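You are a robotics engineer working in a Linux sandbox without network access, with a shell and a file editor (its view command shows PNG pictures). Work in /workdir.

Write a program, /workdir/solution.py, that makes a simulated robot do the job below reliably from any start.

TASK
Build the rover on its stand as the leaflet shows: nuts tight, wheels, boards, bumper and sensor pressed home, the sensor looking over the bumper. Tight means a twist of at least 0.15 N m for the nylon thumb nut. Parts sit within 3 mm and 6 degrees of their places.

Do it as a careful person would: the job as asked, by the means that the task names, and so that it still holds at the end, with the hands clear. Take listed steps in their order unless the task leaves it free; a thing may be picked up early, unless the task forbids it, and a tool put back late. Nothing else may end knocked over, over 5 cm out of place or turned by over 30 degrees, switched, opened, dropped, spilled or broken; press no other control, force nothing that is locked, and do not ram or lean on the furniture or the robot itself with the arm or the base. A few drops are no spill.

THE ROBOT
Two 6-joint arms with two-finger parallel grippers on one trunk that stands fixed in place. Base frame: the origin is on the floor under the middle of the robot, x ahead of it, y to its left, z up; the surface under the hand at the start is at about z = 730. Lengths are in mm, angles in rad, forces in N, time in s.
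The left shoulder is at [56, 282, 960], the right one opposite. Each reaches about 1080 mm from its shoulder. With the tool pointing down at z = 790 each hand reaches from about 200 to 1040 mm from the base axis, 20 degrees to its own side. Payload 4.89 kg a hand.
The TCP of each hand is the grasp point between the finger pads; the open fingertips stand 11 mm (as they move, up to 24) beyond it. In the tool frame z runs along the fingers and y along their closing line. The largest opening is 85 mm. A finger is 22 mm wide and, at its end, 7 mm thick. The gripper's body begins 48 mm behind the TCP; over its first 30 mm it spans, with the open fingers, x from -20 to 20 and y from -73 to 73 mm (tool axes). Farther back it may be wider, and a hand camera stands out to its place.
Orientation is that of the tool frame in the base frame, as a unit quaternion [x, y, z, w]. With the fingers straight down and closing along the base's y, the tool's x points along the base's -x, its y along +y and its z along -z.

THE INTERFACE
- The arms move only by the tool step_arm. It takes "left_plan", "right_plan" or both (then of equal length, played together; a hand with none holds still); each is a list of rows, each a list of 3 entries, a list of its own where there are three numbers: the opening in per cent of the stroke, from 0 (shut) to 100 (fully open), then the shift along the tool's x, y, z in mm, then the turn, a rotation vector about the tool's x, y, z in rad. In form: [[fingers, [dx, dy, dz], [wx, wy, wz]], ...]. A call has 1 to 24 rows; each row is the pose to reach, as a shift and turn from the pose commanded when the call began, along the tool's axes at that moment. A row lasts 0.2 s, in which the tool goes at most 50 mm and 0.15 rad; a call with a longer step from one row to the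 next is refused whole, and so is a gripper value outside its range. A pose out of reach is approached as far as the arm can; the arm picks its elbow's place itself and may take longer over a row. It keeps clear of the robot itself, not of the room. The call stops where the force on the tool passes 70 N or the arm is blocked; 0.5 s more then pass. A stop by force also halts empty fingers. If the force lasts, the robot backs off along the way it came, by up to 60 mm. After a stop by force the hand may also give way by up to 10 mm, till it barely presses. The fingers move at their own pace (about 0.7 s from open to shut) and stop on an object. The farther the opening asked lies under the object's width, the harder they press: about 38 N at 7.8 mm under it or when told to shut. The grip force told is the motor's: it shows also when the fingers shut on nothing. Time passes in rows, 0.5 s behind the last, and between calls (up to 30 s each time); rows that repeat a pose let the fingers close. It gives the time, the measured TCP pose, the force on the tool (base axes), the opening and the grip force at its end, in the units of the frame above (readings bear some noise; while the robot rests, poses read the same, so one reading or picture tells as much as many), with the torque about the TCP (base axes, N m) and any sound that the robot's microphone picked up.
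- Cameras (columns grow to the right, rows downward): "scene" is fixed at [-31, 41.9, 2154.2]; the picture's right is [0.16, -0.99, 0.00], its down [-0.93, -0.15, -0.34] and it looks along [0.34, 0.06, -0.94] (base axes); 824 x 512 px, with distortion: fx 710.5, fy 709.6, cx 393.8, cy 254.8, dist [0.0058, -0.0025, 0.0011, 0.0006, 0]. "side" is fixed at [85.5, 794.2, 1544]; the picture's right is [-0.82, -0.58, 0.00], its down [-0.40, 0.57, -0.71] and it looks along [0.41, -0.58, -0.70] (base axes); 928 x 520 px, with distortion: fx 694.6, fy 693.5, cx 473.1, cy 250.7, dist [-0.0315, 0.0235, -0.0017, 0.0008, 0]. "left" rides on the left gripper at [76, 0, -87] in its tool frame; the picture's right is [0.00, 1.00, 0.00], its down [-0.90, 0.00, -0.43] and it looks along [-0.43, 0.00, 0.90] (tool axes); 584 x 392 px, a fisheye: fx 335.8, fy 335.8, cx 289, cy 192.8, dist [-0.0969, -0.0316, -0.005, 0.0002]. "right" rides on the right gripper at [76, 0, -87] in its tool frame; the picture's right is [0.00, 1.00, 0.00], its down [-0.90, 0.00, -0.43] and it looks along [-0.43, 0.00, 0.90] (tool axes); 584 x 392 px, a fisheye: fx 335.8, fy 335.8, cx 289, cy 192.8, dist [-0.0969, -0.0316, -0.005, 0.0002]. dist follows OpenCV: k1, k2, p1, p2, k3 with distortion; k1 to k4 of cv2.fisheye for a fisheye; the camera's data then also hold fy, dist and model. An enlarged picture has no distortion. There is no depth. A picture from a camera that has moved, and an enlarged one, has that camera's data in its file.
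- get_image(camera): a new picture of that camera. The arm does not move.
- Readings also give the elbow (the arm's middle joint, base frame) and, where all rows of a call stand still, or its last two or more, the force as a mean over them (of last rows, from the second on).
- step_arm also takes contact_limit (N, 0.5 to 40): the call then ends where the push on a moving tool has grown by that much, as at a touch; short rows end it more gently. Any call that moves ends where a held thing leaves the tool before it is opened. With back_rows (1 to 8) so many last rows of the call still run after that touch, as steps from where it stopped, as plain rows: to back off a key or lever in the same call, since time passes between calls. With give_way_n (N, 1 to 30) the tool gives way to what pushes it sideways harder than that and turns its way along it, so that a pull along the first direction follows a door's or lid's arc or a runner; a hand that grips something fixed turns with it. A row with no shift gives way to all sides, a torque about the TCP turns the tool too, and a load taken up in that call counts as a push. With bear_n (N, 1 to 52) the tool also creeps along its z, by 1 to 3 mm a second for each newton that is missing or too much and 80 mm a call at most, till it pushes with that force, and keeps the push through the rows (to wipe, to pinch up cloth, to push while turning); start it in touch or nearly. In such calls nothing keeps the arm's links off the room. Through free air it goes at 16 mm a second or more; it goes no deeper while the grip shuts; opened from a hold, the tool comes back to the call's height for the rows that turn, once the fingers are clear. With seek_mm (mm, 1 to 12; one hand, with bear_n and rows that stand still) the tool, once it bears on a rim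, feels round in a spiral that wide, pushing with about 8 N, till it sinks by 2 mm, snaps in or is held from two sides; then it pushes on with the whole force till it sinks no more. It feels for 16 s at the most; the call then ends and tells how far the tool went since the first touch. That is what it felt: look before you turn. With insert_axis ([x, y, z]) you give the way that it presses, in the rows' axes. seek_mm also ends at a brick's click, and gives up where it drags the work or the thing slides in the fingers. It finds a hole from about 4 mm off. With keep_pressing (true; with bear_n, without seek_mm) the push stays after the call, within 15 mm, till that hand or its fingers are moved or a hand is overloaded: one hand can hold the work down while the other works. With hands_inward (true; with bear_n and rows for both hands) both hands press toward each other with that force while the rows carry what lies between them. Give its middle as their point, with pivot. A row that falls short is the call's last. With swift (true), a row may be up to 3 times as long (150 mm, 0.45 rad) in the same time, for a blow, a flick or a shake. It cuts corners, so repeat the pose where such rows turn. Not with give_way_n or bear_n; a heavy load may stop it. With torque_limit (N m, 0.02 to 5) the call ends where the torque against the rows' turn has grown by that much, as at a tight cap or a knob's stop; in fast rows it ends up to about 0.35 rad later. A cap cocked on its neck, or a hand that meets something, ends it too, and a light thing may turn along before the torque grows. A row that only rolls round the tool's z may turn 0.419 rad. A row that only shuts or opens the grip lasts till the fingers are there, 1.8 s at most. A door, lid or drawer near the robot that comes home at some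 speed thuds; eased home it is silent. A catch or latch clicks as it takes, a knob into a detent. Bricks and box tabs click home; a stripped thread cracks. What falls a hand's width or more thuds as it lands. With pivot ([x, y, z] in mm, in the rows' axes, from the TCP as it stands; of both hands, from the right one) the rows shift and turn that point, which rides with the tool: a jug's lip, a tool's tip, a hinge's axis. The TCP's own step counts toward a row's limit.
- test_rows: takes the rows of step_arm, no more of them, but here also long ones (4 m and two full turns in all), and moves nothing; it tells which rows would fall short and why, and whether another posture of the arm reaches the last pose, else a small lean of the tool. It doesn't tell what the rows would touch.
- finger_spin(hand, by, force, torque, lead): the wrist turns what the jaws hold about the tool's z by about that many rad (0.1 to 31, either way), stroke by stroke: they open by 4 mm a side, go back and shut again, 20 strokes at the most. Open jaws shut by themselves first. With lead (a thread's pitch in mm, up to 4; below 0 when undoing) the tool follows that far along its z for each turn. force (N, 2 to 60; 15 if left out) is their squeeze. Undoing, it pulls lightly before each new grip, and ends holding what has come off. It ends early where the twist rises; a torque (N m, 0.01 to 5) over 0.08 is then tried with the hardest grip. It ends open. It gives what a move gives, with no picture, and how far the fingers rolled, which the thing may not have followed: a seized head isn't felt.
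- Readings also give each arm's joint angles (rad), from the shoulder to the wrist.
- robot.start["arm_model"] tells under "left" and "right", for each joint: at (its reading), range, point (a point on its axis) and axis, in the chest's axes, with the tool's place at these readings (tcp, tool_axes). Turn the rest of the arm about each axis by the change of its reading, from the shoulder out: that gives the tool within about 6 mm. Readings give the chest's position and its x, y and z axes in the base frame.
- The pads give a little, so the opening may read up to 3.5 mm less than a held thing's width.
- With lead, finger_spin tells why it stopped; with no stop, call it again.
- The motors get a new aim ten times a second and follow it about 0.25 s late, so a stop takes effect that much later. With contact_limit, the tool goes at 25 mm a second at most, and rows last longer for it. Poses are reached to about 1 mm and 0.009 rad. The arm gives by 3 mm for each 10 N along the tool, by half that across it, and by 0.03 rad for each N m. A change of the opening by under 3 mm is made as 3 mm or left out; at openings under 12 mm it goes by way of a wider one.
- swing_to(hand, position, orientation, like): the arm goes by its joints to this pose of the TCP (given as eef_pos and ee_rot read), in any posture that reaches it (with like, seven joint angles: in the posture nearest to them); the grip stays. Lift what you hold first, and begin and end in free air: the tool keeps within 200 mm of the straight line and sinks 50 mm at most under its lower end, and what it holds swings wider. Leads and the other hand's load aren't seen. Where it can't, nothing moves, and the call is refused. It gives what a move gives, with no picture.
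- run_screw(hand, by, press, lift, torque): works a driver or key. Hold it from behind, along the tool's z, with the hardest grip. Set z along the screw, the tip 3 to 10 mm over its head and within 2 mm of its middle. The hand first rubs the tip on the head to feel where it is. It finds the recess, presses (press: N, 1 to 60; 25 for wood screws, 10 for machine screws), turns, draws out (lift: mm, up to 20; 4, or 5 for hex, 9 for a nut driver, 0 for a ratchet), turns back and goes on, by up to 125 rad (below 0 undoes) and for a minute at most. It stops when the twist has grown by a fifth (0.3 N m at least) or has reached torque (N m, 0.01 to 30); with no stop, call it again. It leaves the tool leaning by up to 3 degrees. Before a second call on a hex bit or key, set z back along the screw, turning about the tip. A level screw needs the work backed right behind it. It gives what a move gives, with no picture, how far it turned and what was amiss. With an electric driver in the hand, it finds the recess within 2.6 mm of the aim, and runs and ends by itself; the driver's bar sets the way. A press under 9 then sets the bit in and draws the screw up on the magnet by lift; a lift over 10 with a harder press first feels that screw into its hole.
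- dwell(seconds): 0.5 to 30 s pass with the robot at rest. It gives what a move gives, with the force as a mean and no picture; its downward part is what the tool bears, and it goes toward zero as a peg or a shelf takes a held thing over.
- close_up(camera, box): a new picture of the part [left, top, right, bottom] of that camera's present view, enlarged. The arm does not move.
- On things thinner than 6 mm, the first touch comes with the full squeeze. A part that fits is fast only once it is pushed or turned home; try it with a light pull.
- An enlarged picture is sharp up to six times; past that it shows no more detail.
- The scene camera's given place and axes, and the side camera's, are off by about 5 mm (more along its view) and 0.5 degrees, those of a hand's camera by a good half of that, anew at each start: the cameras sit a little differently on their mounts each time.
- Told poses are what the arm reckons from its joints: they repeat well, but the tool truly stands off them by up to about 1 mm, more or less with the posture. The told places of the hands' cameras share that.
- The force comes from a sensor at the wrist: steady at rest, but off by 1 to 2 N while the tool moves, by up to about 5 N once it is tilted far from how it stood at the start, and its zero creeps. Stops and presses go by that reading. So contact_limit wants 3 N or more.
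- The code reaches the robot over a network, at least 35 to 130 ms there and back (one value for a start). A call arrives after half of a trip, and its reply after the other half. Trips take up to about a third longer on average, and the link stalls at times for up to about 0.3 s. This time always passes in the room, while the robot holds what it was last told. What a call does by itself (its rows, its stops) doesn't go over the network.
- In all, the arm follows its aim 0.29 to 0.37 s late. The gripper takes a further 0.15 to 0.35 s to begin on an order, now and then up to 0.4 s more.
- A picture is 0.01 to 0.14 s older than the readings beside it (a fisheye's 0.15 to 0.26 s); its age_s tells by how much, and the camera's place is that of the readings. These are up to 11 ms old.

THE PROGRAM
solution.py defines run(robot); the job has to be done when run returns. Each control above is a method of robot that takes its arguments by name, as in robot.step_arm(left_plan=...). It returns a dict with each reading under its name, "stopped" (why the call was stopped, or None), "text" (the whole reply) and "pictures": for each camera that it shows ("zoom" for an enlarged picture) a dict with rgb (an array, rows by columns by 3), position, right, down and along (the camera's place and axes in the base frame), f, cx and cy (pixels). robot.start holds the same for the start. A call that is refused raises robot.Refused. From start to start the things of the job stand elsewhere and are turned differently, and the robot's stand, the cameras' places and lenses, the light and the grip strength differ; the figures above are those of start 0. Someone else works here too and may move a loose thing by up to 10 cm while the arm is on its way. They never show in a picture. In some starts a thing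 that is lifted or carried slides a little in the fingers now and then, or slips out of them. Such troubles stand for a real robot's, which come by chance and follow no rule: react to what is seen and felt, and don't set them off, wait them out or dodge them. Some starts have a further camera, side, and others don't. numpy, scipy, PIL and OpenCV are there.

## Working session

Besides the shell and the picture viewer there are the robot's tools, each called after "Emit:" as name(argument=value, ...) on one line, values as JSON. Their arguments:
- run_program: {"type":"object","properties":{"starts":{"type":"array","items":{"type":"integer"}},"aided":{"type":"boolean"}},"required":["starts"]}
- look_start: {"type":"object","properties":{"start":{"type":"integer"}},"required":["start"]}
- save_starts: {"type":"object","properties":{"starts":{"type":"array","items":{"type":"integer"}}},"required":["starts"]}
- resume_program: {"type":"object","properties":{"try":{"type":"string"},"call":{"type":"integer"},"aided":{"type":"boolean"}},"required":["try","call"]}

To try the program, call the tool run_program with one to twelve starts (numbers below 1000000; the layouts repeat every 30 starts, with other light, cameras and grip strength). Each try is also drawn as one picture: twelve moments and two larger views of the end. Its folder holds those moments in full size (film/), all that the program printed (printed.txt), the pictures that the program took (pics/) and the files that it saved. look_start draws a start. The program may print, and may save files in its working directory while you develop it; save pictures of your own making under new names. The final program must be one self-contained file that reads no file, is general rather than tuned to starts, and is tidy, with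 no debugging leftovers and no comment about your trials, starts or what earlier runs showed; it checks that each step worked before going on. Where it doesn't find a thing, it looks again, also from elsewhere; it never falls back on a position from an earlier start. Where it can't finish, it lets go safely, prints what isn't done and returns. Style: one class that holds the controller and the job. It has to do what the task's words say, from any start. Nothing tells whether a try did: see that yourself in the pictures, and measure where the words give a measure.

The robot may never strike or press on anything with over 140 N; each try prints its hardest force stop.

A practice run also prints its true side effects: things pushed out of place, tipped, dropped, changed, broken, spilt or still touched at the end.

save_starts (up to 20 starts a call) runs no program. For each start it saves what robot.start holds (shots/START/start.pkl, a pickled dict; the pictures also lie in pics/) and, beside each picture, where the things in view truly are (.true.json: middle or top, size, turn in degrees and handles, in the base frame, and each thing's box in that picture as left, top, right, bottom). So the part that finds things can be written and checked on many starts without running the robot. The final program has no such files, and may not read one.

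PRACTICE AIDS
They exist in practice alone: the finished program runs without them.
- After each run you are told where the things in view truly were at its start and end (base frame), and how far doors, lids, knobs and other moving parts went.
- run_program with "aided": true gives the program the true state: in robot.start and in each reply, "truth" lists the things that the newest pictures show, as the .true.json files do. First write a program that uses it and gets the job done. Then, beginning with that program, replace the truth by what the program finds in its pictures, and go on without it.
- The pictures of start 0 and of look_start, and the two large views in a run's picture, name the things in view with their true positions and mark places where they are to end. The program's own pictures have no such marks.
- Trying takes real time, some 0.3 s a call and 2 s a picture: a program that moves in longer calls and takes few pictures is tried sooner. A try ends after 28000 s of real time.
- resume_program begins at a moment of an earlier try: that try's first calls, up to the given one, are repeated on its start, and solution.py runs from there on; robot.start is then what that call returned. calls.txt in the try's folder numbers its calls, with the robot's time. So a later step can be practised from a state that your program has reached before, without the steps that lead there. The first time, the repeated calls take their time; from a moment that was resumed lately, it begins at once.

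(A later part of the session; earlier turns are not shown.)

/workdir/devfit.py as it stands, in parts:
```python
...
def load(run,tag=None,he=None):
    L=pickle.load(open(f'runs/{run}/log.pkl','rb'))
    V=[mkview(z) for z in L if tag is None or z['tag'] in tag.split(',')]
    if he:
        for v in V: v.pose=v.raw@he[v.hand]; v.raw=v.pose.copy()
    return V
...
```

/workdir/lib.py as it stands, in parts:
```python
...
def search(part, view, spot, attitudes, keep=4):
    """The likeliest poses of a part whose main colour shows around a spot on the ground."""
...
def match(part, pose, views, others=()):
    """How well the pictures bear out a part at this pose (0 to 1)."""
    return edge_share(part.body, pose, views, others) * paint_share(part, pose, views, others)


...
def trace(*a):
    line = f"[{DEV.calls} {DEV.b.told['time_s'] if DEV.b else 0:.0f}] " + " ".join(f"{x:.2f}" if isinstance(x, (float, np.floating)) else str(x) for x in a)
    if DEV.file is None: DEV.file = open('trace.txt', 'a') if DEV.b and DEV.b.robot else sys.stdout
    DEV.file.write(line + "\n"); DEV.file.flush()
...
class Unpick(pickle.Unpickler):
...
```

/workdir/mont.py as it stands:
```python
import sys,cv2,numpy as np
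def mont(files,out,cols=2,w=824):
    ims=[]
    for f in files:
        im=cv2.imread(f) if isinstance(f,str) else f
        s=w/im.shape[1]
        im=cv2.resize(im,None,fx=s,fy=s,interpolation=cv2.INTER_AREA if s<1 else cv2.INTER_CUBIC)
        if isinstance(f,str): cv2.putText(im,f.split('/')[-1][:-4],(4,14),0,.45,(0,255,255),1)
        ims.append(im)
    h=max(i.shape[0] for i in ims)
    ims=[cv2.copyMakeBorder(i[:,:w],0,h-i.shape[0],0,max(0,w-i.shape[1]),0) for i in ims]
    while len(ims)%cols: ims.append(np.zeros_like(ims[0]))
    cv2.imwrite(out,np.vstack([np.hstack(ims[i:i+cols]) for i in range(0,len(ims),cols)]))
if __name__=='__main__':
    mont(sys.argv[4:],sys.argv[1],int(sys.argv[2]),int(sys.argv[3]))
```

Emit:
run_program(starts=[68,69,70,71,72,73,74,75,76,77,78,79])

```text
start 68: the program ran to its end; ended at 2207 s after 1036 calls; force stops 0; side effects: none; picture: runs/037_start68/film.png
truly, at the start (base frame, mm): battery pack middle [500.0, -123.0, 751.0], turned 96.0 degrees; gear motor middle [730.0, 346.0, 754.0], turned -112.0 degrees; gear motor middle [402.0, 225.0, 757.0], turned -104.0 degrees; gear motor middle [399.0, 330.0, 757.0], turned -70.0 degrees; gear motor middle [520.0, 420.0, 746.0], turned 108.0 degrees; top deck middle [608.0, 190.0, 749.0], turned -92.0 degrees; head servo middle [529.0, 97.0, 758.0], turned 90.0 degrees; rover wheel middle [451.0, -207.0, 751.0], turned -6.0 degrees; rover wheel middle [473.0, -352.0, 751.0], turned 22.0 degrees; rover wheel middle [667.0, -270.0, 751.0], turned 120.0 degrees; rover wheel middle [581.0, -311.0, 751.0], turned 163.0 degrees; nylon thumb nut middle [511.0, 352.0, 748.0], turned 35.0 degrees; nylon thumb nut middle [382.0, 5.0, 741.0], turned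 -41.0 degrees; drive controller middle [753.0, -314.0, 737.0], turned 44.0 degrees; motor driver board middle [592.0, -166.0, 752.0], turned -111.0 degrees; remote receiver middle [521.0, -198.0, 750.0], turned -159.0 degrees
truly, at the end (base frame, mm): battery pack middle [588.0, -15.0, 784.0], turned 87.0 degrees; gear motor middle [548.0, 40.0, 785.0], turned -3.0 degrees; gear motor middle [633.0, 36.0, 785.0], turned 178.0 degrees; gear motor middle [542.0, -65.0, 785.0], turned -3.0 degrees; gear motor middle [629.0, -69.0, 785.0], turned 177.0 degrees; top deck middle [589.0, -15.0, 805.0], turned -93.0 degrees; head servo middle [549.0, -13.0, 817.0], turned -93.0 degrees; rover wheel middle [649.0, -87.0, 785.0], turned 177.0 degrees; rover wheel middle [528.0, 57.0, 785.0], turned 177.0 degrees; rover wheel middle [521.0, -81.0, 785.0], turned -3.0 degrees; rover wheel middle [655.0, 51.0, 785.0], turned -2.0 degrees; nylon thumb nut middle [660.0, -18.0, 807.0], turned 177.0 degrees; nylon thumb nut middle [516.0, -12.0, 807.0], turned -96.0 degrees; drive controller middle [593.0, -16.0, 806.0], turned -93.0 degrees; motor driver board middle [636.0, 12.0, 811.0], turned -93.0 degrees; remote receiver middle [634.0, -49.0, 809.0], turned -93.0 degrees
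Trouble: the sensor isn't where it was
Trouble: the sensor has been moved
Trouble: the wheel slipped out of the fingers
The rover is built.

start 69: the program ran to its end; ended at 1968 s after 937 calls; force stops 0; side effects: none; picture: runs/037_start69/film.png
truly, at the start (base frame, mm): battery pack middle [443.0, -107.0, 751.0], turned -80.0 degrees; gear motor middle [677.0, 426.0, 756.0], turned -3.0 degrees; gear motor middle [588.0, 415.0, 757.0], turned 53.0 degrees; gear motor middle [358.0, 358.0, 757.0], turned 53.0 degrees; gear motor middle [489.0, 465.0, 741.0], turned -14.0 degrees; top deck middle [551.0, 255.0, 749.0], turned 90.0 degrees; head servo middle [344.0, 34.0, 758.0], turned -137.0 degrees; rover wheel middle [376.0, -186.0, 751.0], turned 110.0 degrees; rover wheel middle [435.0, -287.0, 751.0], turned 141.0 degrees; rover wheel middle [538.0, -84.0, 751.0], turned -79.0 degrees; rover wheel middle [664.0, -303.0, 751.0], turned 89.0 degrees; nylon thumb nut middle [698.0, 316.0, 737.0], turned 10.0 degrees; nylon thumb nut middle [395.0, 204.0, 748.0], turned -25.0 degrees; drive controller middle [570.0, -302.0, 748.0], turned 80.0 degrees; motor driver board middle [628.0, -155.0, 752.0], turned -5.0 degrees; remote receiver middle [628.0, -74.0, 750.0], turned -67.0 degrees
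truly, at the end (base frame, mm): battery pack middle [542.0, 34.0, 784.0], turned -90.0 degrees; gear motor middle [584.0, 87.0, 785.0], turned -179.0 degrees; gear motor middle [499.0, -19.0, 785.0], turned 1.0 degrees; gear motor middle [586.0, -18.0, 785.0], turned -180.0 degrees; gear motor middle [499.0, 86.0, 785.0], turned 0.0 degrees; top deck middle [542.0, 34.0, 805.0], turned -89.0 degrees; head servo middle [502.0, 33.0, 817.0], turned -89.0 degrees; rover wheel middle [478.0, 103.0, 785.0], turned 0.0 degrees; rover wheel middle [605.0, 103.0, 785.0], turned 1.0 degrees; rover wheel middle [607.0, -35.0, 785.0], turned 0.0 degrees; rover wheel middle [478.0, -36.0, 785.0], turned -179.0 degrees; nylon thumb nut middle [470.0, 33.0, 807.0], turned 79.0 degrees; nylon thumb nut middle [614.0, 34.0, 807.0], turned -175.0 degrees; drive controller middle [546.0, 34.0, 806.0], turned -89.0 degrees; motor driver board middle [586.0, 64.0, 811.0], turned -90.0 degrees; remote receiver middle [589.0, 3.0, 809.0], turned -89.0 degrees
Trouble: the servo has been moved
The rover is built.

start 70: the program did not end by itself; ended at 294 s after 123 calls; force stops 0; side effects: none; picture: runs/037_start70/film.png
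truly, at the start (base frame, mm): battery pack middle [433.0, -188.0, 751.0], turned 176.0 degrees; gear motor middle [651.0, 262.0, 757.0], turned 41.0 degrees; gear motor middle [481.0, 366.0, 746.0], turned -145.0 degrees; gear motor middle [552.0, 319.0, 757.0], turned -86.0 degrees; gear motor middle [635.0, 357.0, 753.0], turned -59.0 degrees; top deck middle [608.0, 140.0, 749.0], turned -92.0 degrees; head servo middle [362.0, 120.0, 736.0], turned 61.0 degrees; rover wheel middle [474.0, -290.0, 751.0], turned -90.0 degrees; rover wheel middle [435.0, -371.0, 751.0], turned 24.0 degrees; rover wheel middle [566.0, -290.0, 751.0], turned -90.0 degrees; rover wheel middle [566.0, -382.0, 751.0], turned -90.0 degrees; nylon thumb nut middle [402.0, 191.0, 748.0], turned 169.0 degrees; nylon thumb nut middle [400.0, 62.0, 748.0], turned -48.0 degrees; drive controller middle [520.0, -221.0, 748.0], turned -18.0 degrees; motor driver board middle [662.0, -400.0, 752.0], turned -11.0 degrees; remote receiver middle [676.0, -172.0, 750.0], turned 67.0 degrees
truly, at the end (base frame, mm): battery pack middle [589.0, -65.0, 784.0], turned -90.0 degrees; gear motor middle [456.0, 123.0, 752.0], turned -120.0 degrees; gear motor middle [481.0, 366.0, 746.0], turned -145.0 degrees; gear motor middle [552.0, 319.0, 757.0], turned -86.0 degrees; gear motor middle [635.0, 357.0, 753.0], turned -59.0 degrees; top deck middle [608.0, 140.0, 749.0], turned -92.0 degrees; head servo middle [362.0, 120.0, 736.0], turned 61.0 degrees; rover wheel middle [474.0, -290.0, 751.0], turned -90.0 degrees; rover wheel middle [435.0, -371.0, 751.0], turned 24.0 degrees; rover wheel middle [566.0, -290.0, 751.0], turned -90.0 degrees; rover wheel middle [566.0, -382.0, 751.0], turned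 -90.0 degrees; nylon thumb nut middle [402.0, 191.0, 748.0], turned 169.0 degrees; nylon thumb nut middle [400.0, 62.0, 748.0], turned -48.0 degrees; drive controller middle [520.0, -221.0, 748.0], turned -18.0 degrees; motor driver board middle [662.0, -400.0, 752.0], turned -11.0 degrees; remote receiver middle [676.0, -172.0, 750.0], turned 67.0 degrees

start 71: the program ran to its end; ended at 1172 s after 806 calls; force stops 0; side effects: none; picture: runs/037_start71/film.png
truly, at the start (base frame, mm): battery pack middle [624.0, -171.0, 751.0], turned 0.0 degrees; gear motor middle [471.0, 303.0, 757.0], turned 151.0 degrees; gear motor middle [328.0, 310.0, 754.0], turned 124.0 degrees; gear motor middle [504.0, 419.0, 752.0], turned 95.0 degrees; gear motor middle [422.0, 408.0, 752.0], turned -60.0 degrees; top deck middle [559.0, 190.0, 749.0], turned -92.0 degrees; head servo middle [383.0, 169.0, 758.0], turned 130.0 degrees; rover wheel middle [384.0, -160.0, 751.0], turned 120.0 degrees; rover wheel middle [369.0, -335.0, 751.0], turned -68.0 degrees; rover wheel middle [520.0, -256.0, 751.0], turned -104.0 degrees; rover wheel middle [516.0, -332.0, 751.0], turned -90.0 degrees; nylon thumb nut middle [379.0, 249.0, 748.0], turned -31.0 degrees; nylon thumb nut middle [442.0, 141.0, 748.0], turned 158.0 degrees; drive controller middle [489.0, -166.0, 748.0], turned -82.0 degrees; motor driver board middle [590.0, -274.0, 752.0], turned 3.0 degrees; remote receiver middle [665.0, -278.0, 745.0], turned 102.0 degrees
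truly, at the end (base frame, mm): battery pack middle [539.0, 28.0, 784.0], turned -89.0 degrees; gear motor middle [581.0, 81.0, 785.0], turned -179.0 degrees; gear motor middle [495.0, 80.0, 785.0], turned 1.0 degrees; gear motor middle [582.0, -24.0, 785.0], turned -179.0 degrees; gear motor middle [588.0, 191.0, 760.0], turned 167.0 degrees; top deck middle [558.0, 190.0, 749.0], turned -92.0 degrees; head servo middle [383.0, 169.0, 758.0], turned 130.0 degrees; rover wheel middle [384.0, -160.0, 751.0], turned 120.0 degrees; rover wheel middle [369.0, -335.0, 751.0], turned -68.0 degrees; rover wheel middle [520.0, -256.0, 751.0], turned -104.0 degrees; rover wheel middle [516.0, -332.0, 751.0], turned -90.0 degrees; nylon thumb nut middle [379.0, 249.0, 748.0], turned -31.0 degrees; nylon thumb nut middle [442.0, 141.0, 748.0], turned 158.0 degrees; drive controller middle [580.0, -197.0, 748.0], turned 128.0 degrees; motor driver board middle [590.0, -274.0, 752.0], turned 3.0 degrees; remote receiver middle [665.0, -278.0, 745.0], turned 102.0 degrees
Trouble: the motor slipped out of the fingers
Stopped: the motor is nowhere to be seen
Not done: motor, wheel, wheel, wheel, wheel, deck, nut, nut, controller, receiver, motor driver, servo, sensor, bumper

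start 72: the program ran to its end; ended at 2975 s after 1479 calls; force stops 0; side effects: rover servo on the floor; picture: runs/037_start72/film.png
truly, at the start (base frame, mm): battery pack middle [532.0, -249.0, 751.0], turned 2.0 degrees; gear motor middle [593.0, 312.0, 753.0], turned 67.0 degrees; gear motor middle [776.0, 309.0, 753.0], turned 79.0 degrees; gear motor middle [692.0, 283.0, 757.0], turned -178.0 degrees; gear motor middle [498.0, 197.0, 757.0], turned -8.0 degrees; top deck middle [708.0, 90.0, 749.0], turned -92.0 degrees; head servo middle [510.0, -15.0, 758.0], turned 42.0 degrees; rover wheel middle [574.0, -340.0, 751.0], turned -90.0 degrees; rover wheel middle [532.0, -445.0, 751.0], turned -122.0 degrees; rover wheel middle [748.0, -359.0, 751.0], turned 107.0 degrees; rover wheel middle [836.0, -408.0, 747.0], turned -1.0 degrees; nylon thumb nut middle [833.0, 212.0, 741.0], turned 91.0 degrees; nylon thumb nut middle [636.0, -15.0, 748.0], turned 5.0 degrees; drive controller middle [654.0, -421.0, 748.0], turned -124.0 degrees; motor driver board middle [738.0, -433.0, 752.0], turned -54.0 degrees; remote receiver middle [629.0, -237.0, 750.0], turned 131.0 degrees
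truly, at the end (base frame, mm): battery pack middle [691.0, -33.0, 784.0], turned 92.0 degrees; gear motor middle [735.0, -84.0, 785.0], turned -179.0 degrees; gear motor middle [650.0, -86.0, 785.0], turned 2.0 degrees; gear motor middle [646.0, 19.0, 785.0], turned 2.0 degrees; gear motor middle [733.0, 21.0, 785.0], turned -178.0 degrees; top deck middle [692.0, -33.0, 805.0], turned -88.0 degrees; head servo middle [365.0, 563.0, 6.0], turned -51.0 degrees; rover wheel middle [625.0, 35.0, 785.0], turned 2.0 degrees; rover wheel middle [753.0, 39.0, 785.0], turned 2.0 degrees; rover wheel middle [629.0, -103.0, 785.0], turned -178.0 degrees; rover wheel middle [756.0, -100.0, 785.0], turned -179.0 degrees; nylon thumb nut middle [763.0, -30.0, 807.0], turned 9.0 degrees; nylon thumb nut middle [619.0, -34.0, 807.0], turned 53.0 degrees; drive controller middle [696.0, -33.0, 806.0], turned -88.0 degrees; motor driver board middle [736.0, -1.0, 811.0], turned -89.0 degrees; remote receiver middle [740.0, -62.0, 809.0], turned -88.0 degrees
Trouble: the nut has been moved
Trouble: the nut isn't where it was
Trouble: the nut has been moved
Trouble: the servo slipped out of the fingers
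Trouble: the servo has been moved
Trouble: the servo has been moved
Trouble: the servo has been moved
Trouble: the servo has been moved
Trouble: the servo has been moved
Trouble: the servo has been moved
Trouble: the servo has been moved
Trouble: the servo has been moved
Trouble: the servo has been moved
Trouble: what looked like the servo is something else
Trouble: the servo has been moved
Trouble: what looked like the servo is something else
Trouble: the servo has been moved
Trouble: the servo has been moved
Trouble: the servo has been moved
Trouble: what looked like the servo is something else
Trouble: the servo has been moved
Trouble: the servo has been moved
Trouble: the servo has been moved
Trouble: the servo has been moved
Trouble: the servo has been moved
Trouble: the servo has been moved
Trouble: what looked like the servo is something else
Trouble: the servo has been moved
Stopped: too much has gone wrong
Not done: servo, sensor, bumper

start 73: the program ran to its end; ended at 1835 s after 888 calls; force stops 0; side effects: none; picture: runs/037_start73/film.png
truly, at the start (base frame, mm): battery pack middle [625.0, -326.0, 751.0], turned -5.0 degrees; gear motor middle [488.0, 171.0, 757.0], turned 165.0 degrees; gear motor middle [454.0, 255.0, 757.0], turned -159.0 degrees; gear motor middle [727.0, 297.0, 753.0], turned 163.0 degrees; gear motor middle [804.0, 135.0, 752.0], turned -157.0 degrees; top deck middle [638.0, 143.0, 749.0], turned 26.0 degrees; head servo middle [474.0, -24.0, 758.0], turned 132.0 degrees; rover wheel middle [734.0, -446.0, 751.0], turned 168.0 degrees; rover wheel middle [507.0, -450.0, 751.0], turned -135.0 degrees; rover wheel middle [491.0, -321.0, 751.0], turned 87.0 degrees; rover wheel middle [607.0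, -437.0, 751.0], turned 158.0 degrees; nylon thumb nut middle [792.0, 242.0, 737.0], turned 113.0 degrees; nylon thumb nut middle [667.0, 5.0, 748.0], turned -91.0 degrees; drive controller middle [703.0, -349.0, 748.0], turned -124.0 degrees; motor driver board middle [782.0, -376.0, 742.0], turned -28.0 degrees; remote receiver middle [538.0, -233.0, 750.0], turned -116.0 degrees
truly, at the end (base frame, mm): battery pack middle [641.0, -118.0, 784.0], turned -94.0 degrees; gear motor middle [595.0, -168.0, 785.0], turned -4.0 degrees; gear motor middle [681.0, -173.0, 785.0], turned 176.0 degrees; gear motor middle [688.0, -68.0, 785.0], turned 177.0 degrees; gear motor middle [602.0, -63.0, 785.0], turned -4.0 degrees; top deck middle [642.0, -118.0, 805.0], turned -94.0 degrees; head servo middle [602.0, -116.0, 817.0], turned -94.0 degrees; rover wheel middle [573.0, -183.0, 785.0], turned -4.0 degrees; rover wheel middle [710.0, -53.0, 785.0], turned -3.0 degrees; rover wheel middle [582.0, -45.0, 785.0], turned -4.0 degrees; rover wheel middle [701.0, -191.0, 785.0], turned -4.0 degrees; nylon thumb nut middle [570.0, -113.0, 807.0], turned -91.0 degrees; nylon thumb nut middle [713.0, -123.0, 807.0], turned 99.0 degrees; drive controller middle [646.0, -119.0, 806.0], turned -94.0 degrees; motor driver board middle [689.0, -92.0, 811.0], turned -94.0 degrees; remote receiver middle [686.0, -153.0, 809.0], turned -94.0 degrees
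The rover is built.

start 74: the program ran to its end; ended at 1960 s after 954 calls; force stops 0; side effects: none; picture: runs/037_start74/film.png
truly, at the start (base frame, mm): battery pack middle [381.0, -233.0, 751.0], turned -165.0 degrees; gear motor middle [332.0, 135.0, 754.0], turned -111.0 degrees; gear motor middle [684.0, 216.0, 753.0], turned 60.0 degrees; gear motor middle [459.0, 268.0, 757.0], turned 35.0 degrees; gear motor middle [361.0, 227.0, 757.0], turned 177.0 degrees; top deck middle [558.0, 90.0, 749.0], turned -92.0 degrees; head servo middle [383.0, 50.0, 758.0], turned -29.0 degrees; rover wheel middle [412.0, -353.0, 751.0], turned 56.0 degrees; rover wheel middle [424.0, -432.0, 751.0], turned -90.0 degrees; rover wheel middle [529.0, -321.0, 751.0], turned -86.0 degrees; rover wheel middle [662.0, -422.0, 751.0], turned 90.0 degrees; nylon thumb nut middle [570.0, 279.0, 748.0], turned -28.0 degrees; nylon thumb nut middle [511.0, -20.0, 748.0], turned -152.0 degrees; drive controller middle [588.0, -425.0, 748.0], turned -117.0 degrees; motor driver board middle [590.0, -233.0, 752.0], turned -47.0 degrees; remote receiver middle [597.0, -355.0, 750.0], turned 20.0 degrees
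truly, at the end (base frame, mm): battery pack middle [541.0, -113.0, 784.0], turned -92.0 degrees; gear motor middle [586.0, -62.0, 785.0], turned 178.0 degrees; gear motor middle [496.0, -164.0, 785.0], turned -2.0 degrees; gear motor middle [500.0, -59.0, 785.0], turned -2.0 degrees; gear motor middle [582.0, -167.0, 785.0], turned 178.0 degrees; top deck middle [541.0, -113.0, 805.0], turned -92.0 degrees; head servo middle [501.0, -112.0, 817.0], turned -92.0 degrees; rover wheel middle [480.0, -42.0, 785.0], turned 177.0 degrees; rover wheel middle [607.0, -46.0, 785.0], turned 178.0 degrees; rover wheel middle [602.0, -185.0, 785.0], turned -2.0 degrees; rover wheel middle [474.0, -180.0, 785.0], turned -2.0 degrees; nylon thumb nut middle [613.0, -116.0, 806.0], turned 11.0 degrees; nylon thumb nut middle [469.0, -111.0, 807.0], turned -14.0 degrees; drive controller middle [545.0, -113.0, 806.0], turned -92.0 degrees; motor driver board middle [587.0, -85.0, 811.0], turned -93.0 degrees; remote receiver middle [587.0, -146.0, 809.0], turned -92.0 degrees
Trouble: the nut has slid too far in the fingers
The rover is built.

start 75: the program ran to its end; ended at 1893 s after 926 calls; force stops 0; side effects: none; picture: runs/037_start75/film.png
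truly, at the start (base frame, mm): battery pack middle [414.0, -201.0, 751.0], turned 48.0 degrees; gear motor middle [307.0, 150.0, 741.0], turned 87.0 degrees; gear motor middle [369.0, 298.0, 757.0], turned -64.0 degrees; gear motor middle [399.0, 207.0, 757.0], turned 135.0 degrees; gear motor middle [535.0, 370.0, 746.0], turned 75.0 degrees; top deck middle [505.0, 234.0, 749.0], turned -3.0 degrees; head servo middle [364.0, 61.0, 758.0], turned -17.0 degrees; rover wheel middle [424.0, -290.0, 751.0], turned -90.0 degrees; rover wheel middle [424.0, -382.0, 751.0], turned -90.0 degrees; rover wheel middle [548.0, -280.0, 751.0], turned 173.0 degrees; rover wheel middle [521.0, -364.0, 751.0], turned -179.0 degrees; nylon thumb nut middle [682.0, 205.0, 737.0], turned -162.0 degrees; nylon thumb nut middle [334.0, -14.0, 741.0], turned 119.0 degrees; drive controller middle [668.0, -363.0, 743.0], turned 120.0 degrees; motor driver board middle [535.0, -213.0, 752.0], turned 95.0 degrees; remote receiver middle [601.0, -378.0, 750.0], turned -70.0 degrees
truly, at the end (base frame, mm): battery pack middle [540.0, -65.0, 784.0], turned -93.0 degrees; gear motor middle [500.0, -10.0, 785.0], turned -3.0 degrees; gear motor middle [586.0, -15.0, 785.0], turned 177.0 degrees; gear motor middle [580.0, -120.0, 785.0], turned 177.0 degrees; gear motor middle [494.0, -115.0, 785.0], turned -3.0 degrees; top deck middle [540.0, -66.0, 805.0], turned -94.0 degrees; head servo middle [500.0, -63.0, 817.0], turned -94.0 degrees; rover wheel middle [480.0, 7.0, 785.0], turned 177.0 degrees; rover wheel middle [608.0, 0.0, 785.0], turned 177.0 degrees; rover wheel middle [472.0, -131.0, 785.0], turned -3.0 degrees; rover wheel middle [600.0, -138.0, 785.0], turned -3.0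 degrees; nylon thumb nut middle [612.0, -69.0, 807.0], turned -122.0 degrees; nylon thumb nut middle [468.0, -61.0, 807.0], turned -91.0 degrees; drive controller middle [544.0, -66.0, 806.0], turned -94.0 degrees; motor driver board middle [587.0, -38.0, 811.0], turned -94.0 degrees; remote receiver middle [585.0, -100.0, 809.0], turned -94.0 degrees
Trouble: the battery isn't where it was
Trouble: the battery has been moved
Trouble: the controller slipped out of the fingers
The rover is built.

start 76: the program ran to its end; ended at 1963 s after 917 calls; force stops 0; side effects: none; picture: runs/037_start76/film.png
truly, at the start (base frame, mm): battery pack middle [638.0, -149.0, 751.0], turned -32.0 degrees; gear motor middle [578.0, 199.0, 757.0], turned 89.0 degrees; gear motor middle [581.0, 301.0, 757.0], turned 72.0 degrees; gear motor middle [816.0, 418.0, 746.0], turned 51.0 degrees; gear motor middle [705.0, 406.0, 753.0], turned 104.0 degrees; top deck middle [741.0, 213.0, 749.0], turned -143.0 degrees; head servo middle [841.0, 78.0, 758.0], turned 125.0 degrees; rover wheel middle [718.0, -138.0, 751.0], turned -10.0 degrees; rover wheel middle [636.0, -352.0, 751.0], turned -66.0 degrees; rover wheel middle [815.0, -141.0, 751.0], turned 101.0 degrees; rover wheel middle [777.0, -222.0, 751.0], turned -3.0 degrees; nylon thumb nut middle [902.0, 269.0, 737.0], turned 143.0 degrees; nylon thumb nut middle [532.0, 121.0, 737.0], turned -92.0 degrees; drive controller middle [806.0, -335.0, 748.0], turned -90.0 degrees; motor driver board middle [840.0, -247.0, 752.0], turned 2.0 degrees; remote receiver middle [888.0, -322.0, 739.0], turned 180.0 degrees
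truly, at the end (base frame, mm): battery pack middle [741.0, -13.0, 784.0], turned -92.0 degrees; gear motor middle [701.0, 41.0, 785.0], turned -3.0 degrees; gear motor middle [782.0, -68.0, 785.0], turned 177.0 degrees; gear motor middle [786.0, 38.0, 785.0], turned 178.0 degrees; gear motor middle [696.0, -64.0, 785.0], turned -2.0 degrees; top deck middle [741.0, -12.0, 805.0], turned -93.0 degrees; head servo middle [701.0, -10.0, 817.0], turned -93.0 degrees; rover wheel middle [680.0, 59.0, 785.0], turned -3.0 degrees; rover wheel middle [808.0, 53.0, 785.0], turned 178.0 degrees; rover wheel middle [674.0, -79.0, 785.0], turned 178.0 degrees; rover wheel middle [802.0, -85.0, 785.0], turned 177.0 degrees; nylon thumb nut middle [813.0, -16.0, 807.0], turned -40.0 degrees; nylon thumb nut middle [669.0, -10.0, 807.0], turned -141.0 degrees; drive controller middle [745.0, -12.0, 806.0], turned -93.0 degrees; motor driver board middle [787.0, 16.0, 811.0], turned -92.0 degrees; remote receiver middle [787.0, -45.0, 809.0], turned -93.0 degrees
Trouble: the motor isn't where it was
Trouble: the motor has been moved
The rover is built.

start 77: the program ran to its end; ended at 1965 s after 938 calls; force stops 0; side effects: none; picture: runs/037_start77/film.png
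truly, at the start (base frame, mm): battery pack middle [437.0, -90.0, 751.0], turned 98.0 degrees; gear motor middle [731.0, 336.0, 754.0], turned 152.0 degrees; gear motor middle [670.0, 406.0, 757.0], turned 92.0 degrees; gear motor middle [435.0, 463.0, 746.0], turned 179.0 degrees; gear motor middle [427.0, 281.0, 757.0], turned -94.0 degrees; top deck middle [581.0, 308.0, 749.0], turned -174.0 degrees; head servo middle [463.0, 185.0, 758.0], turned -112.0 degrees; rover wheel middle [473.0, -190.0, 751.0], turned -90.0 degrees; rover wheel middle [679.0, -107.0, 751.0], turned 166.0 degrees; rover wheel middle [565.0, -190.0, 751.0], turned -90.0 degrees; rover wheel middle [585.0, -266.0, 751.0], turned 1.0 degrees; nylon thumb nut middle [402.0, 378.0, 748.0], turned -57.0 degrees; nylon thumb nut middle [562.0, 147.0, 748.0], turned 111.0 degrees; drive controller middle [451.0, -277.0, 748.0], turned -103.0 degrees; motor driver board middle [748.0, -302.0, 741.0], turned -44.0 degrees; remote receiver middle [710.0, -241.0, 750.0], turned -133.0 degrees
truly, at the end (base frame, mm): battery pack middle [590.0, 35.0, 784.0], turned 88.0 degrees; gear motor middle [632.0, -19.0, 785.0], turned 178.0 degrees; gear motor middle [635.0, 86.0, 785.0], turned 178.0 degrees; gear motor middle [550.0, 89.0, 785.0], turned -2.0 degrees; gear motor middle [546.0, -16.0, 785.0], turned -2.0 degrees; top deck middle [591.0, 35.0, 805.0], turned -93.0 degrees; head servo middle [551.0, 37.0, 817.0], turned -93.0 degrees; rover wheel middle [530.0, 107.0, 785.0], turned 178.0 degrees; rover wheel middle [657.0, 102.0, 785.0], turned 178.0 degrees; rover wheel middle [524.0, -32.0, 785.0], turned 179.0 degrees; rover wheel middle [652.0, -36.0, 785.0], turned -2.0 degrees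; nylon thumb nut middle [519.0, 38.0, 807.0], turned -129.0 degrees; nylon thumb nut middle [663.0, 32.0, 807.0], turned -112.0 degrees; drive controller middle [595.0, 35.0, 806.0], turned -93.0 degrees; motor driver board middle [637.0, 63.0, 811.0], turned -93.0 degrees; remote receiver middle [636.0, 2.0, 809.0], turned -93.0 degrees
Trouble: the wheel slipped out of the fingers
The rover is built.

start 78: the program ran to its end; ended at 1926 s after 914 calls; force stops 0; side effects: none; picture: runs/037_start78/film.png
truly, at the start (base frame, mm): battery pack middle [469.0, -23.0, 751.0], turned 17.0 degrees; gear motor middle [452.0, 303.0, 757.0], turned -175.0 degrees; gear motor middle [499.0, 402.0, 757.0], turned 133.0 degrees; gear motor middle [720.0, 364.0, 757.0], turned 71.0 degrees; gear motor middle [565.0, 459.0, 753.0], turned 90.0 degrees; top deck middle [658.0, 240.0, 749.0], turned -92.0 degrees; head servo middle [575.0, 134.0, 758.0], turned -3.0 degrees; rover wheel middle [510.0, -115.0, 751.0], turned 101.0 degrees; rover wheel middle [479.0, -299.0, 751.0], turned -76.0 degrees; rover wheel middle [713.0, -165.0, 751.0], turned -136.0 degrees; rover wheel middle [586.0, -270.0, 751.0], turned 56.0 degrees; nylon thumb nut middle [491.0, 246.0, 748.0], turned 5.0 degrees; nylon thumb nut middle [679.0, 147.0, 748.0], turned -42.0 degrees; drive controller middle [767.0, -290.0, 748.0], turned 73.0 degrees; motor driver board middle [686.0, -293.0, 752.0], turned -59.0 degrees; remote receiver middle [634.0, -114.0, 750.0], turned 177.0 degrees
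truly, at the end (base frame, mm): battery pack middle [642.0, 35.0, 784.0], turned -91.0 degrees; gear motor middle [598.0, -17.0, 785.0], turned -1.0 degrees; gear motor middle [684.0, -18.0, 785.0], turned 179.0 degrees; gear motor middle [685.0, 87.0, 785.0], turned 179.0 degrees; gear motor middle [600.0, 88.0, 785.0], turned -1.0 degrees; top deck middle [642.0, 35.0, 805.0], turned -91.0 degrees; head servo middle [602.0, 36.0, 817.0], turned -91.0 degrees; rover wheel middle [579.0, 105.0, 785.0], turned 179.0 degrees; rover wheel middle [706.0, 104.0, 785.0], turned 179.0 degrees; rover wheel middle [577.0, -33.0, 785.0], turned -1.0 degrees; rover wheel middle [705.0, -35.0, 785.0], turned 179.0 degrees; nylon thumb nut middle [570.0, 36.0, 807.0], turned 158.0 degrees; nylon thumb nut middle [714.0, 34.0, 807.0], turned 70.0 degrees; drive controller middle [646.0, 35.0, 806.0], turned -91.0 degrees; motor driver board middle [688.0, 64.0, 811.0], turned -91.0 degrees; remote receiver middle [688.0, 3.0, 809.0], turned -91.0 degrees
Trouble: the motor isn't where it was
Trouble: the motor has been moved
The rover is built.

start 79: the program ran to its end; ended at 1910 s after 914 calls; force stops 0; side effects: none; picture: runs/037_start79/film.png
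truly, at the start (base frame, mm): battery pack middle [475.0, -37.0, 751.0], turned 91.0 degrees; gear motor middle [783.0, 439.0, 753.0], turned -66.0 degrees; gear motor middle [537.0, 473.0, 757.0], turned -15.0 degrees; gear motor middle [449.0, 388.0, 757.0], turned 28.0 degrees; gear motor middle [540.0, 357.0, 757.0], turned 80.0 degrees; top deck middle [658.0, 290.0, 749.0], turned -92.0 degrees; head servo middle [648.0, 185.0, 758.0], turned 120.0 degrees; rover wheel middle [489.0, -123.0, 751.0], turned 149.0 degrees; rover wheel middle [507.0, -228.0, 751.0], turned -104.0 degrees; rover wheel middle [779.0, -223.0, 748.0], turned 62.0 degrees; rover wheel middle [654.0, -138.0, 751.0], turned -79.0 degrees; nylon thumb nut middle [454.0, 476.0, 748.0], turned -177.0 degrees; nylon thumb nut middle [492.0, 171.0, 748.0], turned -156.0 degrees; drive controller middle [675.0, -238.0, 748.0], turned -42.0 degrees; motor driver board middle [742.0, -126.0, 752.0], turned -177.0 degrees; remote receiver middle [699.0, -37.0, 750.0], turned -18.0 degrees
truly, at the end (base frame, mm): battery pack middle [642.0, 85.0, 784.0], turned 89.0 degrees; gear motor middle [600.0, 137.0, 785.0], turned -1.0 degrees; gear motor middle [686.0, 137.0, 785.0], turned 180.0 degrees; gear motor middle [685.0, 32.0, 785.0], turned 179.0 degrees; gear motor middle [599.0, 32.0, 785.0], turned 0.0 degrees; top deck middle [643.0, 84.0, 805.0], turned -91.0 degrees; head servo middle [603.0, 85.0, 817.0], turned -90.0 degrees; rover wheel middle [707.0, 153.0, 785.0], turned 0.0 degrees; rover wheel middle [579.0, 154.0, 785.0], turned -179.0 degrees; rover wheel middle [578.0, 16.0, 785.0], turned 0.0 degrees; rover wheel middle [705.0, 15.0, 785.0], turned -1.0 degrees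; nylon thumb nut middle [570.0, 85.0, 807.0], turned 66.0 degrees; nylon thumb nut middle [714.0, 84.0, 807.0], turned -85.0 degrees; drive controller middle [647.0, 84.0, 806.0], turned -91.0 degrees; motor driver board middle [689.0, 114.0, 811.0], turned -90.0 degrees; remote receiver middle [690.0, 53.0, 809.0], turned -91.0 degrees
The rover is built.
```

```bash
cd /workdir; tail -12 runs/037_start70/trace.txt | cut -c1-200; tail -3 runs/037_start70/calls.txt; cat runs/037_start70/printed.txt; ls -la --time-style=full-iso runs/037_start70 runs/037_start70/views | tail -22 | cut -c30-; for s in 68 69 71 72 73 74 75 76 77 78 79; do grep CHECKPOINT runs/037_start$s/trace.txt | tail -1; done; free -m
```

```text
[94 216] rover 0.81 [-0.17 -0.02  0.16 -0.   -0.    0.01]
[94 216] off [ -0.34  -0.5  -11.17  -0.16  -0.01  -0.24]
[96 221] in 0.37 [-0.14  0.4  -0.37  0.18  0.34  0.33] [ 0.3 -0.2  1.8]
[97 224] pressed 8  0.20 [-0.8 -0.9  6.3]
[102 229] rover 0.79 [ 0.18  0.12 -0.04 -0.    0.03 -0.05]
[102 229] check battery [1.04 0.99 0.99] [ 0.15 -0.08  0.08  0.01 -0.02 -0.13]
[102 229] CHECKPOINT move cpu 89 wall 487
[106 256] PLAN motor left cost 2.98 w 64.00 room 4.00 at [650. 263. 758.] z [-0.33  0.38 -0.87] tip [ 0.   -0.26  9.05] shift 4.00 [442. 132. 752.] [-0.75  0.43 -0.5 ]
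[109 267] hover motor 0.62 0.93 [ 0.03  0.04 -0.    0.    0.   -0.01]
[111 273] gripped 64.00 64.00 36.70 [-0.9, 0.3, 0.2]
[118 285] load 0.91 0 2 [ 2.01  0.63  0.42 -0.03  0.04  0.14]
[123 294] CHECKPOINT move cpu 113 wall 680
121 291.1 s step_arm
122 292.6 s step_arm
123 294.0 s step_arm
22 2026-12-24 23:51:15.180549301 +0000 0040.pkl
65 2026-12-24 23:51:16.395617546 +0000 0041.pkl
23 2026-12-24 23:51:23.044016631 +0000 0045.pkl
51 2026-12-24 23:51:28.284367938 +0000 0048.pkl
44 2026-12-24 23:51:32.837785691 +0000 0051.pkl
06 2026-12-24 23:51:38.839624878 +0000 0054.pkl
89 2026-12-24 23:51:43.929249021 +0000 0057.pkl
00 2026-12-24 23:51:50.197397898 +0000 0060.pkl
99 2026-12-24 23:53:55.567416065 +0000 0068.pkl
85 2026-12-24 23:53:56.678526436 +0000 0069.pkl
10 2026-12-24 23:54:00.354436093 +0000 0072.pkl
94 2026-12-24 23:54:01.428906452 +0000 0073.pkl
36 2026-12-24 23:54:05.676334736 +0000 0076.pkl
75 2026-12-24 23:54:06.849274805 +0000 0077.pkl
38 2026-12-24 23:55:45.574669052 +0000 0080.pkl
13 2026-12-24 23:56:09.333063352 +0000 0083.pkl
42 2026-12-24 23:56:30.189199761 +0000 0091.pkl
18 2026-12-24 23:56:40.093699398 +0000 0094.pkl
78 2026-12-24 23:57:00.905770957 +0000 0102.pkl
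70 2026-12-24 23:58:27.120753453 +0000 0106.pkl
10 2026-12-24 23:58:48.805186713 +0000 0109.pkl
84 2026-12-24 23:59:58.181752920 +0000 0118.pkl
[1013 2154] CHECKPOINT move cpu 359 wall 4027
[928 1948] CHECKPOINT move cpu 272 wall 3605
[704 1067] CHECKPOINT move cpu 220 wall 1891
[1473 2956] CHECKPOINT move cpu 626 wall 5164
[879 1812] CHECKPOINT move cpu 250 wall 3389
[945 1938] CHECKPOINT move cpu 259 wall 3641
[917 1871] CHECKPOINT move cpu 260 wall 3453
[908 1940] CHECKPOINT move cpu 266 wall 3655
[929 1944] CHECKPOINT move cpu 283 wall 3546
[905 1905] CHECKPOINT move cpu 271 wall 3559
[905 1888] CHECKPOINT move cpu 254 wall 3572
               total        used        free      shared  buff/cache   available
Mem:            3984         388        2804          13        1043        3595
Swap:              0           0           0
```

```bash
cd /workdir && grep -n -B6 -A14 "slipped out" runs/037_start71/trace.txt | cut -c1-200 | head -40; echo; grep -n -B8 -A6 "slipped out" runs/037_start72/trace.txt | cut -c1-200 | head -40
```

```text
62-[181 386] load 0.91 0 2 [-0.25  0.23  0.17 -0.04 -0.07 -0.13]
63-[186 395] CHECKPOINT move cpu 126 wall 872
64-[189 402] PLAN motor left cost 0.54 w 19.00 room 4.00 at [576. 317. 753.] z [ 0.  0. -1.] tip [ 5.5 -4.   9.5] spot 4.00 [582.  22. 785.] [ 0. -0. -1.]
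65-[192 406] hover motor 0.83 0.95 [-0.27 -0.15 -0.   -0.    0.   -0.02]
66-[194 410] gripped 18.70 19.00 38.00 [0.7, 0.7, 1.0]
67-[196 414] STOP stopped in row 7 (left hand): the held thing left the tool; the commanded pose is now the measured one [103.38   0.31]
68:[197 416] TROUBLE the motor slipped out of the fingers 
69-[197 416] CHECKPOINT move cpu 130 wall 902
70-[200 420] CHECKPOINT move cpu 130 wall 905
71-[224 444] CHECKPOINT move cpu 132 wall 946
72-[233 460] reconsider motor [0.78 0.64 0.08 0.05 0.78 0.78 0.41 0.78 0.09] [ 311.   -2. -147. -120.  311.  311.   61.  311.  -88.] [-0.18 -0.14 -0.    0.   -0.   -0.01] tilt 0.00
73-[233 460] PLAN motor left cost 3.44 w 64.00 room 4.00 at [471. 304. 758.] z [ 0.24  0.44 -0.87] tip [0.   0.26 9.05] shift 4.00 [548. 316. 753.] [-0.87  0.   -0.5 ]
74-[236 472] hover motor 0.76 0.92 [-0.03  0.08  0.   -0.   -0.    0.  ]
75-[238 477] gripped 64.00 64.00 37.50 [1.2, 1.3, -0.1]
76-[242 484] load 0.92 0 2 [ 1.29  0.67  0.34  0.01  0.03 -0.09]
77-[247 493] CHECKPOINT move cpu 145 wall 1018
78-[256 505] reconsider motor [0.81 0.01 0.07 0.4  0.2  0.09 0.81 0.33] [ 308. -207. -138.   62.  -50.  -86.  308.   12.] [ 0.72 -0.21  0.05 -0.2  -0.03  0.  ] tilt 90.00
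79-[256 505] PLAN motor left cost 0.54 w 19.00 room 4.00 at [565. 316. 753.] z [ 0. -0. -1.] tip [ 5.5 -4.   9.5] spot 4.00 [582.  22. 785.] [ 0. -0. -1.]
80-[259 513] hover motor 0.81 0.96 [ 0.03 -0.03 -0.    0.    0.   -0.01]
81-[261 518] gripped 18.70 19.00 38.00 [1.8, 0.9, 0.2]
82-[265 524] load 0.94 0 2 [-0.49  0.38  0.08 -0.01  0.02 -0.07]

371-[900 1913] pressed 18 snap 0.50 [-4.1 -1.9 18.6]
372-[903 1918] CHECKPOINT move cpu 277 wall 3628
373-[913 1935] reconsider servo [0.58 0.45 0.72 0.73 0.58 0.72] [101. -11. 143. 153. 101. 143.] [  1.73  -0.96   1.47   5.62  -2.04 179.8 ] tilt 0.00
374-[913 1935] PLAN servo left cost 0.28 w 12.00 room 4.00 at [510. -16. 759.] z [-0. -0. -1.] tip [-0.   0.  15.5] spot 4.00 [ 653. -115.  799.] [-0.  0. -1.]
375-[916 1944] hover servo 0.64 0.81 [ 0.32 -0.36 -0.   -0.    0.   -1.17]
376-[918 1949] gripped 12.00 12.00 35.70 [1.4, 0.7, -0.3]
377-[919 1950] STOP stopped in row 4 (left hand): the held thing left the tool; the commanded pose is now the measured one [0.76 0.41]
378-[920 1950] dwell {'seconds': 1.5} {'heard': 'thud, thud, thud, thud'}
379:[920 1952] TROUBLE the servo slipped out of the fingers 
380-[920 1952] CHECKPOINT move cpu 282 wall 3669
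381-[923 1956] CHECKPOINT move cpu 282 wall 3674
382-[947 1991] CHECKPOINT move cpu 300 wall 3740
383-[959 2012] found servo 0.48 [794.39 272.61 757.65] up [-0.49  0.14 -0.86]
384-[962 2030] gone servo 0.29
385-[962 2030] TROUBLE the servo has been moved 
```

```bash
cd /workdir && dmesg 2>/dev/null | tail -3; cat /sys/fs/cgroup/memory.events /sys/fs/cgroup/memory.max /sys/fs/cgroup/memory.peak 2>/dev/null | tr '\n' ' '; cat > t49.py <<'EOF'
exec(open('/workdir/lib.py').read())
import glob,re
for d in sorted(glob.glob('runs/0[23][0-9]_*')):
    if not os.path.exists(d+'/trace.txt'): continue
    L=open(d+'/trace.txt').read().splitlines()
    for i,l in enumerate(L):
        m=re.match(r'\[(\d+) (\d+)\] TROUBLE the (.*) slipped',l)
        if not m or d[5:8]<'026': continue
        n=int(m.group(1)); f=f'{d}/ck/{n:04d}.pkl'
        if not os.path.exists(f): continue
        s=Unpick(open(f,'rb')).load()
        if not s['lost']: continue
        part,p=s['lost'][-1]
        g=[x for x in L[:i] if 'gripped' in x][-1].split(); stop=[x for x in L[i-3:i] if 'STOP' in x]
        fo=[x for x in L[i:] if ' found '+part.name in x]
        q=np.array(re.search(r'\] found.*?\[(.*?)\]',fo[0]).group(1).split(),float) if fo else p*np.nan
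        print(d[5:],n,part.name,'w',g[3],'calls since grip',n-int(g[0][1:]),'height',round(p[2]-741),'dist',np.round(np.linalg.norm((q-p)[:2])),'thuds',sum(x.count('thud') for x in L[i-3:i]), re.search(r'row \d+',stop[-1]).group(0) if stop and 'row' in stop[-1] else '')
EOF
python3 t49.py
```

```text
027_start20 790 controller w 32.00 calls since grip 4 height 92 dist 85.0 thuds 1 row 9
028_start20 1671 bumper w 10.00 calls since grip 2 height 50 dist 4.0 thuds 0 row 4
028_start20 1769 bumper w 10.00 calls since grip 6 height 72 dist 7.0 thuds 0 
029_start32 303 sensor w 20.70 calls since grip 5 height 82 dist 14.0 thuds 0 row 17
029_start32 843 servo w 11.80 calls since grip 4 height 103 dist 20.0 thuds 0 row 7
029_start33 379 deck w 17.20 calls since grip 2 height 48 dist 0.0 thuds 0 row 4
030_start41 87 battery w 38.10 calls since grip 2 height 50 dist 2.0 thuds 0 row 4
030_start41 757 receiver w 18.00 calls since grip 5 height 96 dist 48.0 thuds 1 row 8
030_start42 120 motor w 64.00 calls since grip 2 height 57 dist 20.0 thuds 0 row 4
031_start44 223 motor driver w 30.10 calls since grip 2 height 51 dist 1.0 thuds 0 row 4
031_start52 89 battery w 38.00 calls since grip 4 height 88 dist 30.0 thuds 0 row 12
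031_start52 160 motor w 64.10 calls since grip 3 height 61 dist 40.0 thuds 0 row 7
031_start52 842 sensor w 21.20 calls since grip 4 height 122 dist 33.0 thuds 1 row 5
032_start61 89 battery w 38.00 calls since grip 4 height 69 dist 46.0 thuds 0 row 7
032_start61 448 wheel w 55.20 calls since grip 4 height 94 dist 83.0 thuds 0 row 17
032_start62 880 receiver w 24.10 calls since grip 6 height 91 dist 42.0 thuds 1 row 11
032_start62 988 servo w 11.80 calls since grip 2 height 57 dist 1.0 thuds 0 row 4
032_start65 361 wheel w 56.10 calls since grip 4 height 105 dist 35.0 thuds 1 row 8
032_start65 740 motor driver w 29.90 calls since grip 3 height 98 dist 0.0 thuds 0 row 5
032_start67 115 motor w 64.00 calls since grip 3 height 66 dist 55.0 thuds 0 row 16
032_start67 432 deck w 17.30 calls since grip 2 height 47 dist 0.0 thuds 0 row 4
032_start67 828 motor driver w 30.40 calls since grip 2 height 51 dist 0.0 thuds 0 row 4
037_start68 466 wheel w 56.00 calls since grip 4 height 112 dist 39.0 thuds 1 row 17
037_start71 197 motor w 18.70 calls since grip 3 height 64 dist nan thuds 0 row 7
037_start72 920 servo w 12.00 calls since grip 2 height 58 dist 406.0 thuds 4 row 4
037_start75 739 controller w 32.10 calls since grip 4 height 89 dist 18.0 thuds 0 row 7
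037_start77 325 wheel w 55.70 calls since grip 3 height 69 dist 1.0 thuds 0 row 4
```

```bash
cd /workdir && python3 sv.py 037_start71 203r,206r,209r,212r 4 400; grep -c . runs/037_start71/trace.txt; sed -n 3,4p runs/037_start70/calls.txt; cat runs/037_start70/printed.txt | head; ls runs/037_start70
```

```text
111
3 5.6 s step_arm
4 7.5 s step_arm
calls.txt
ck
film
film.png
pics
printed.txt
solution.py
trace.txt
views
```

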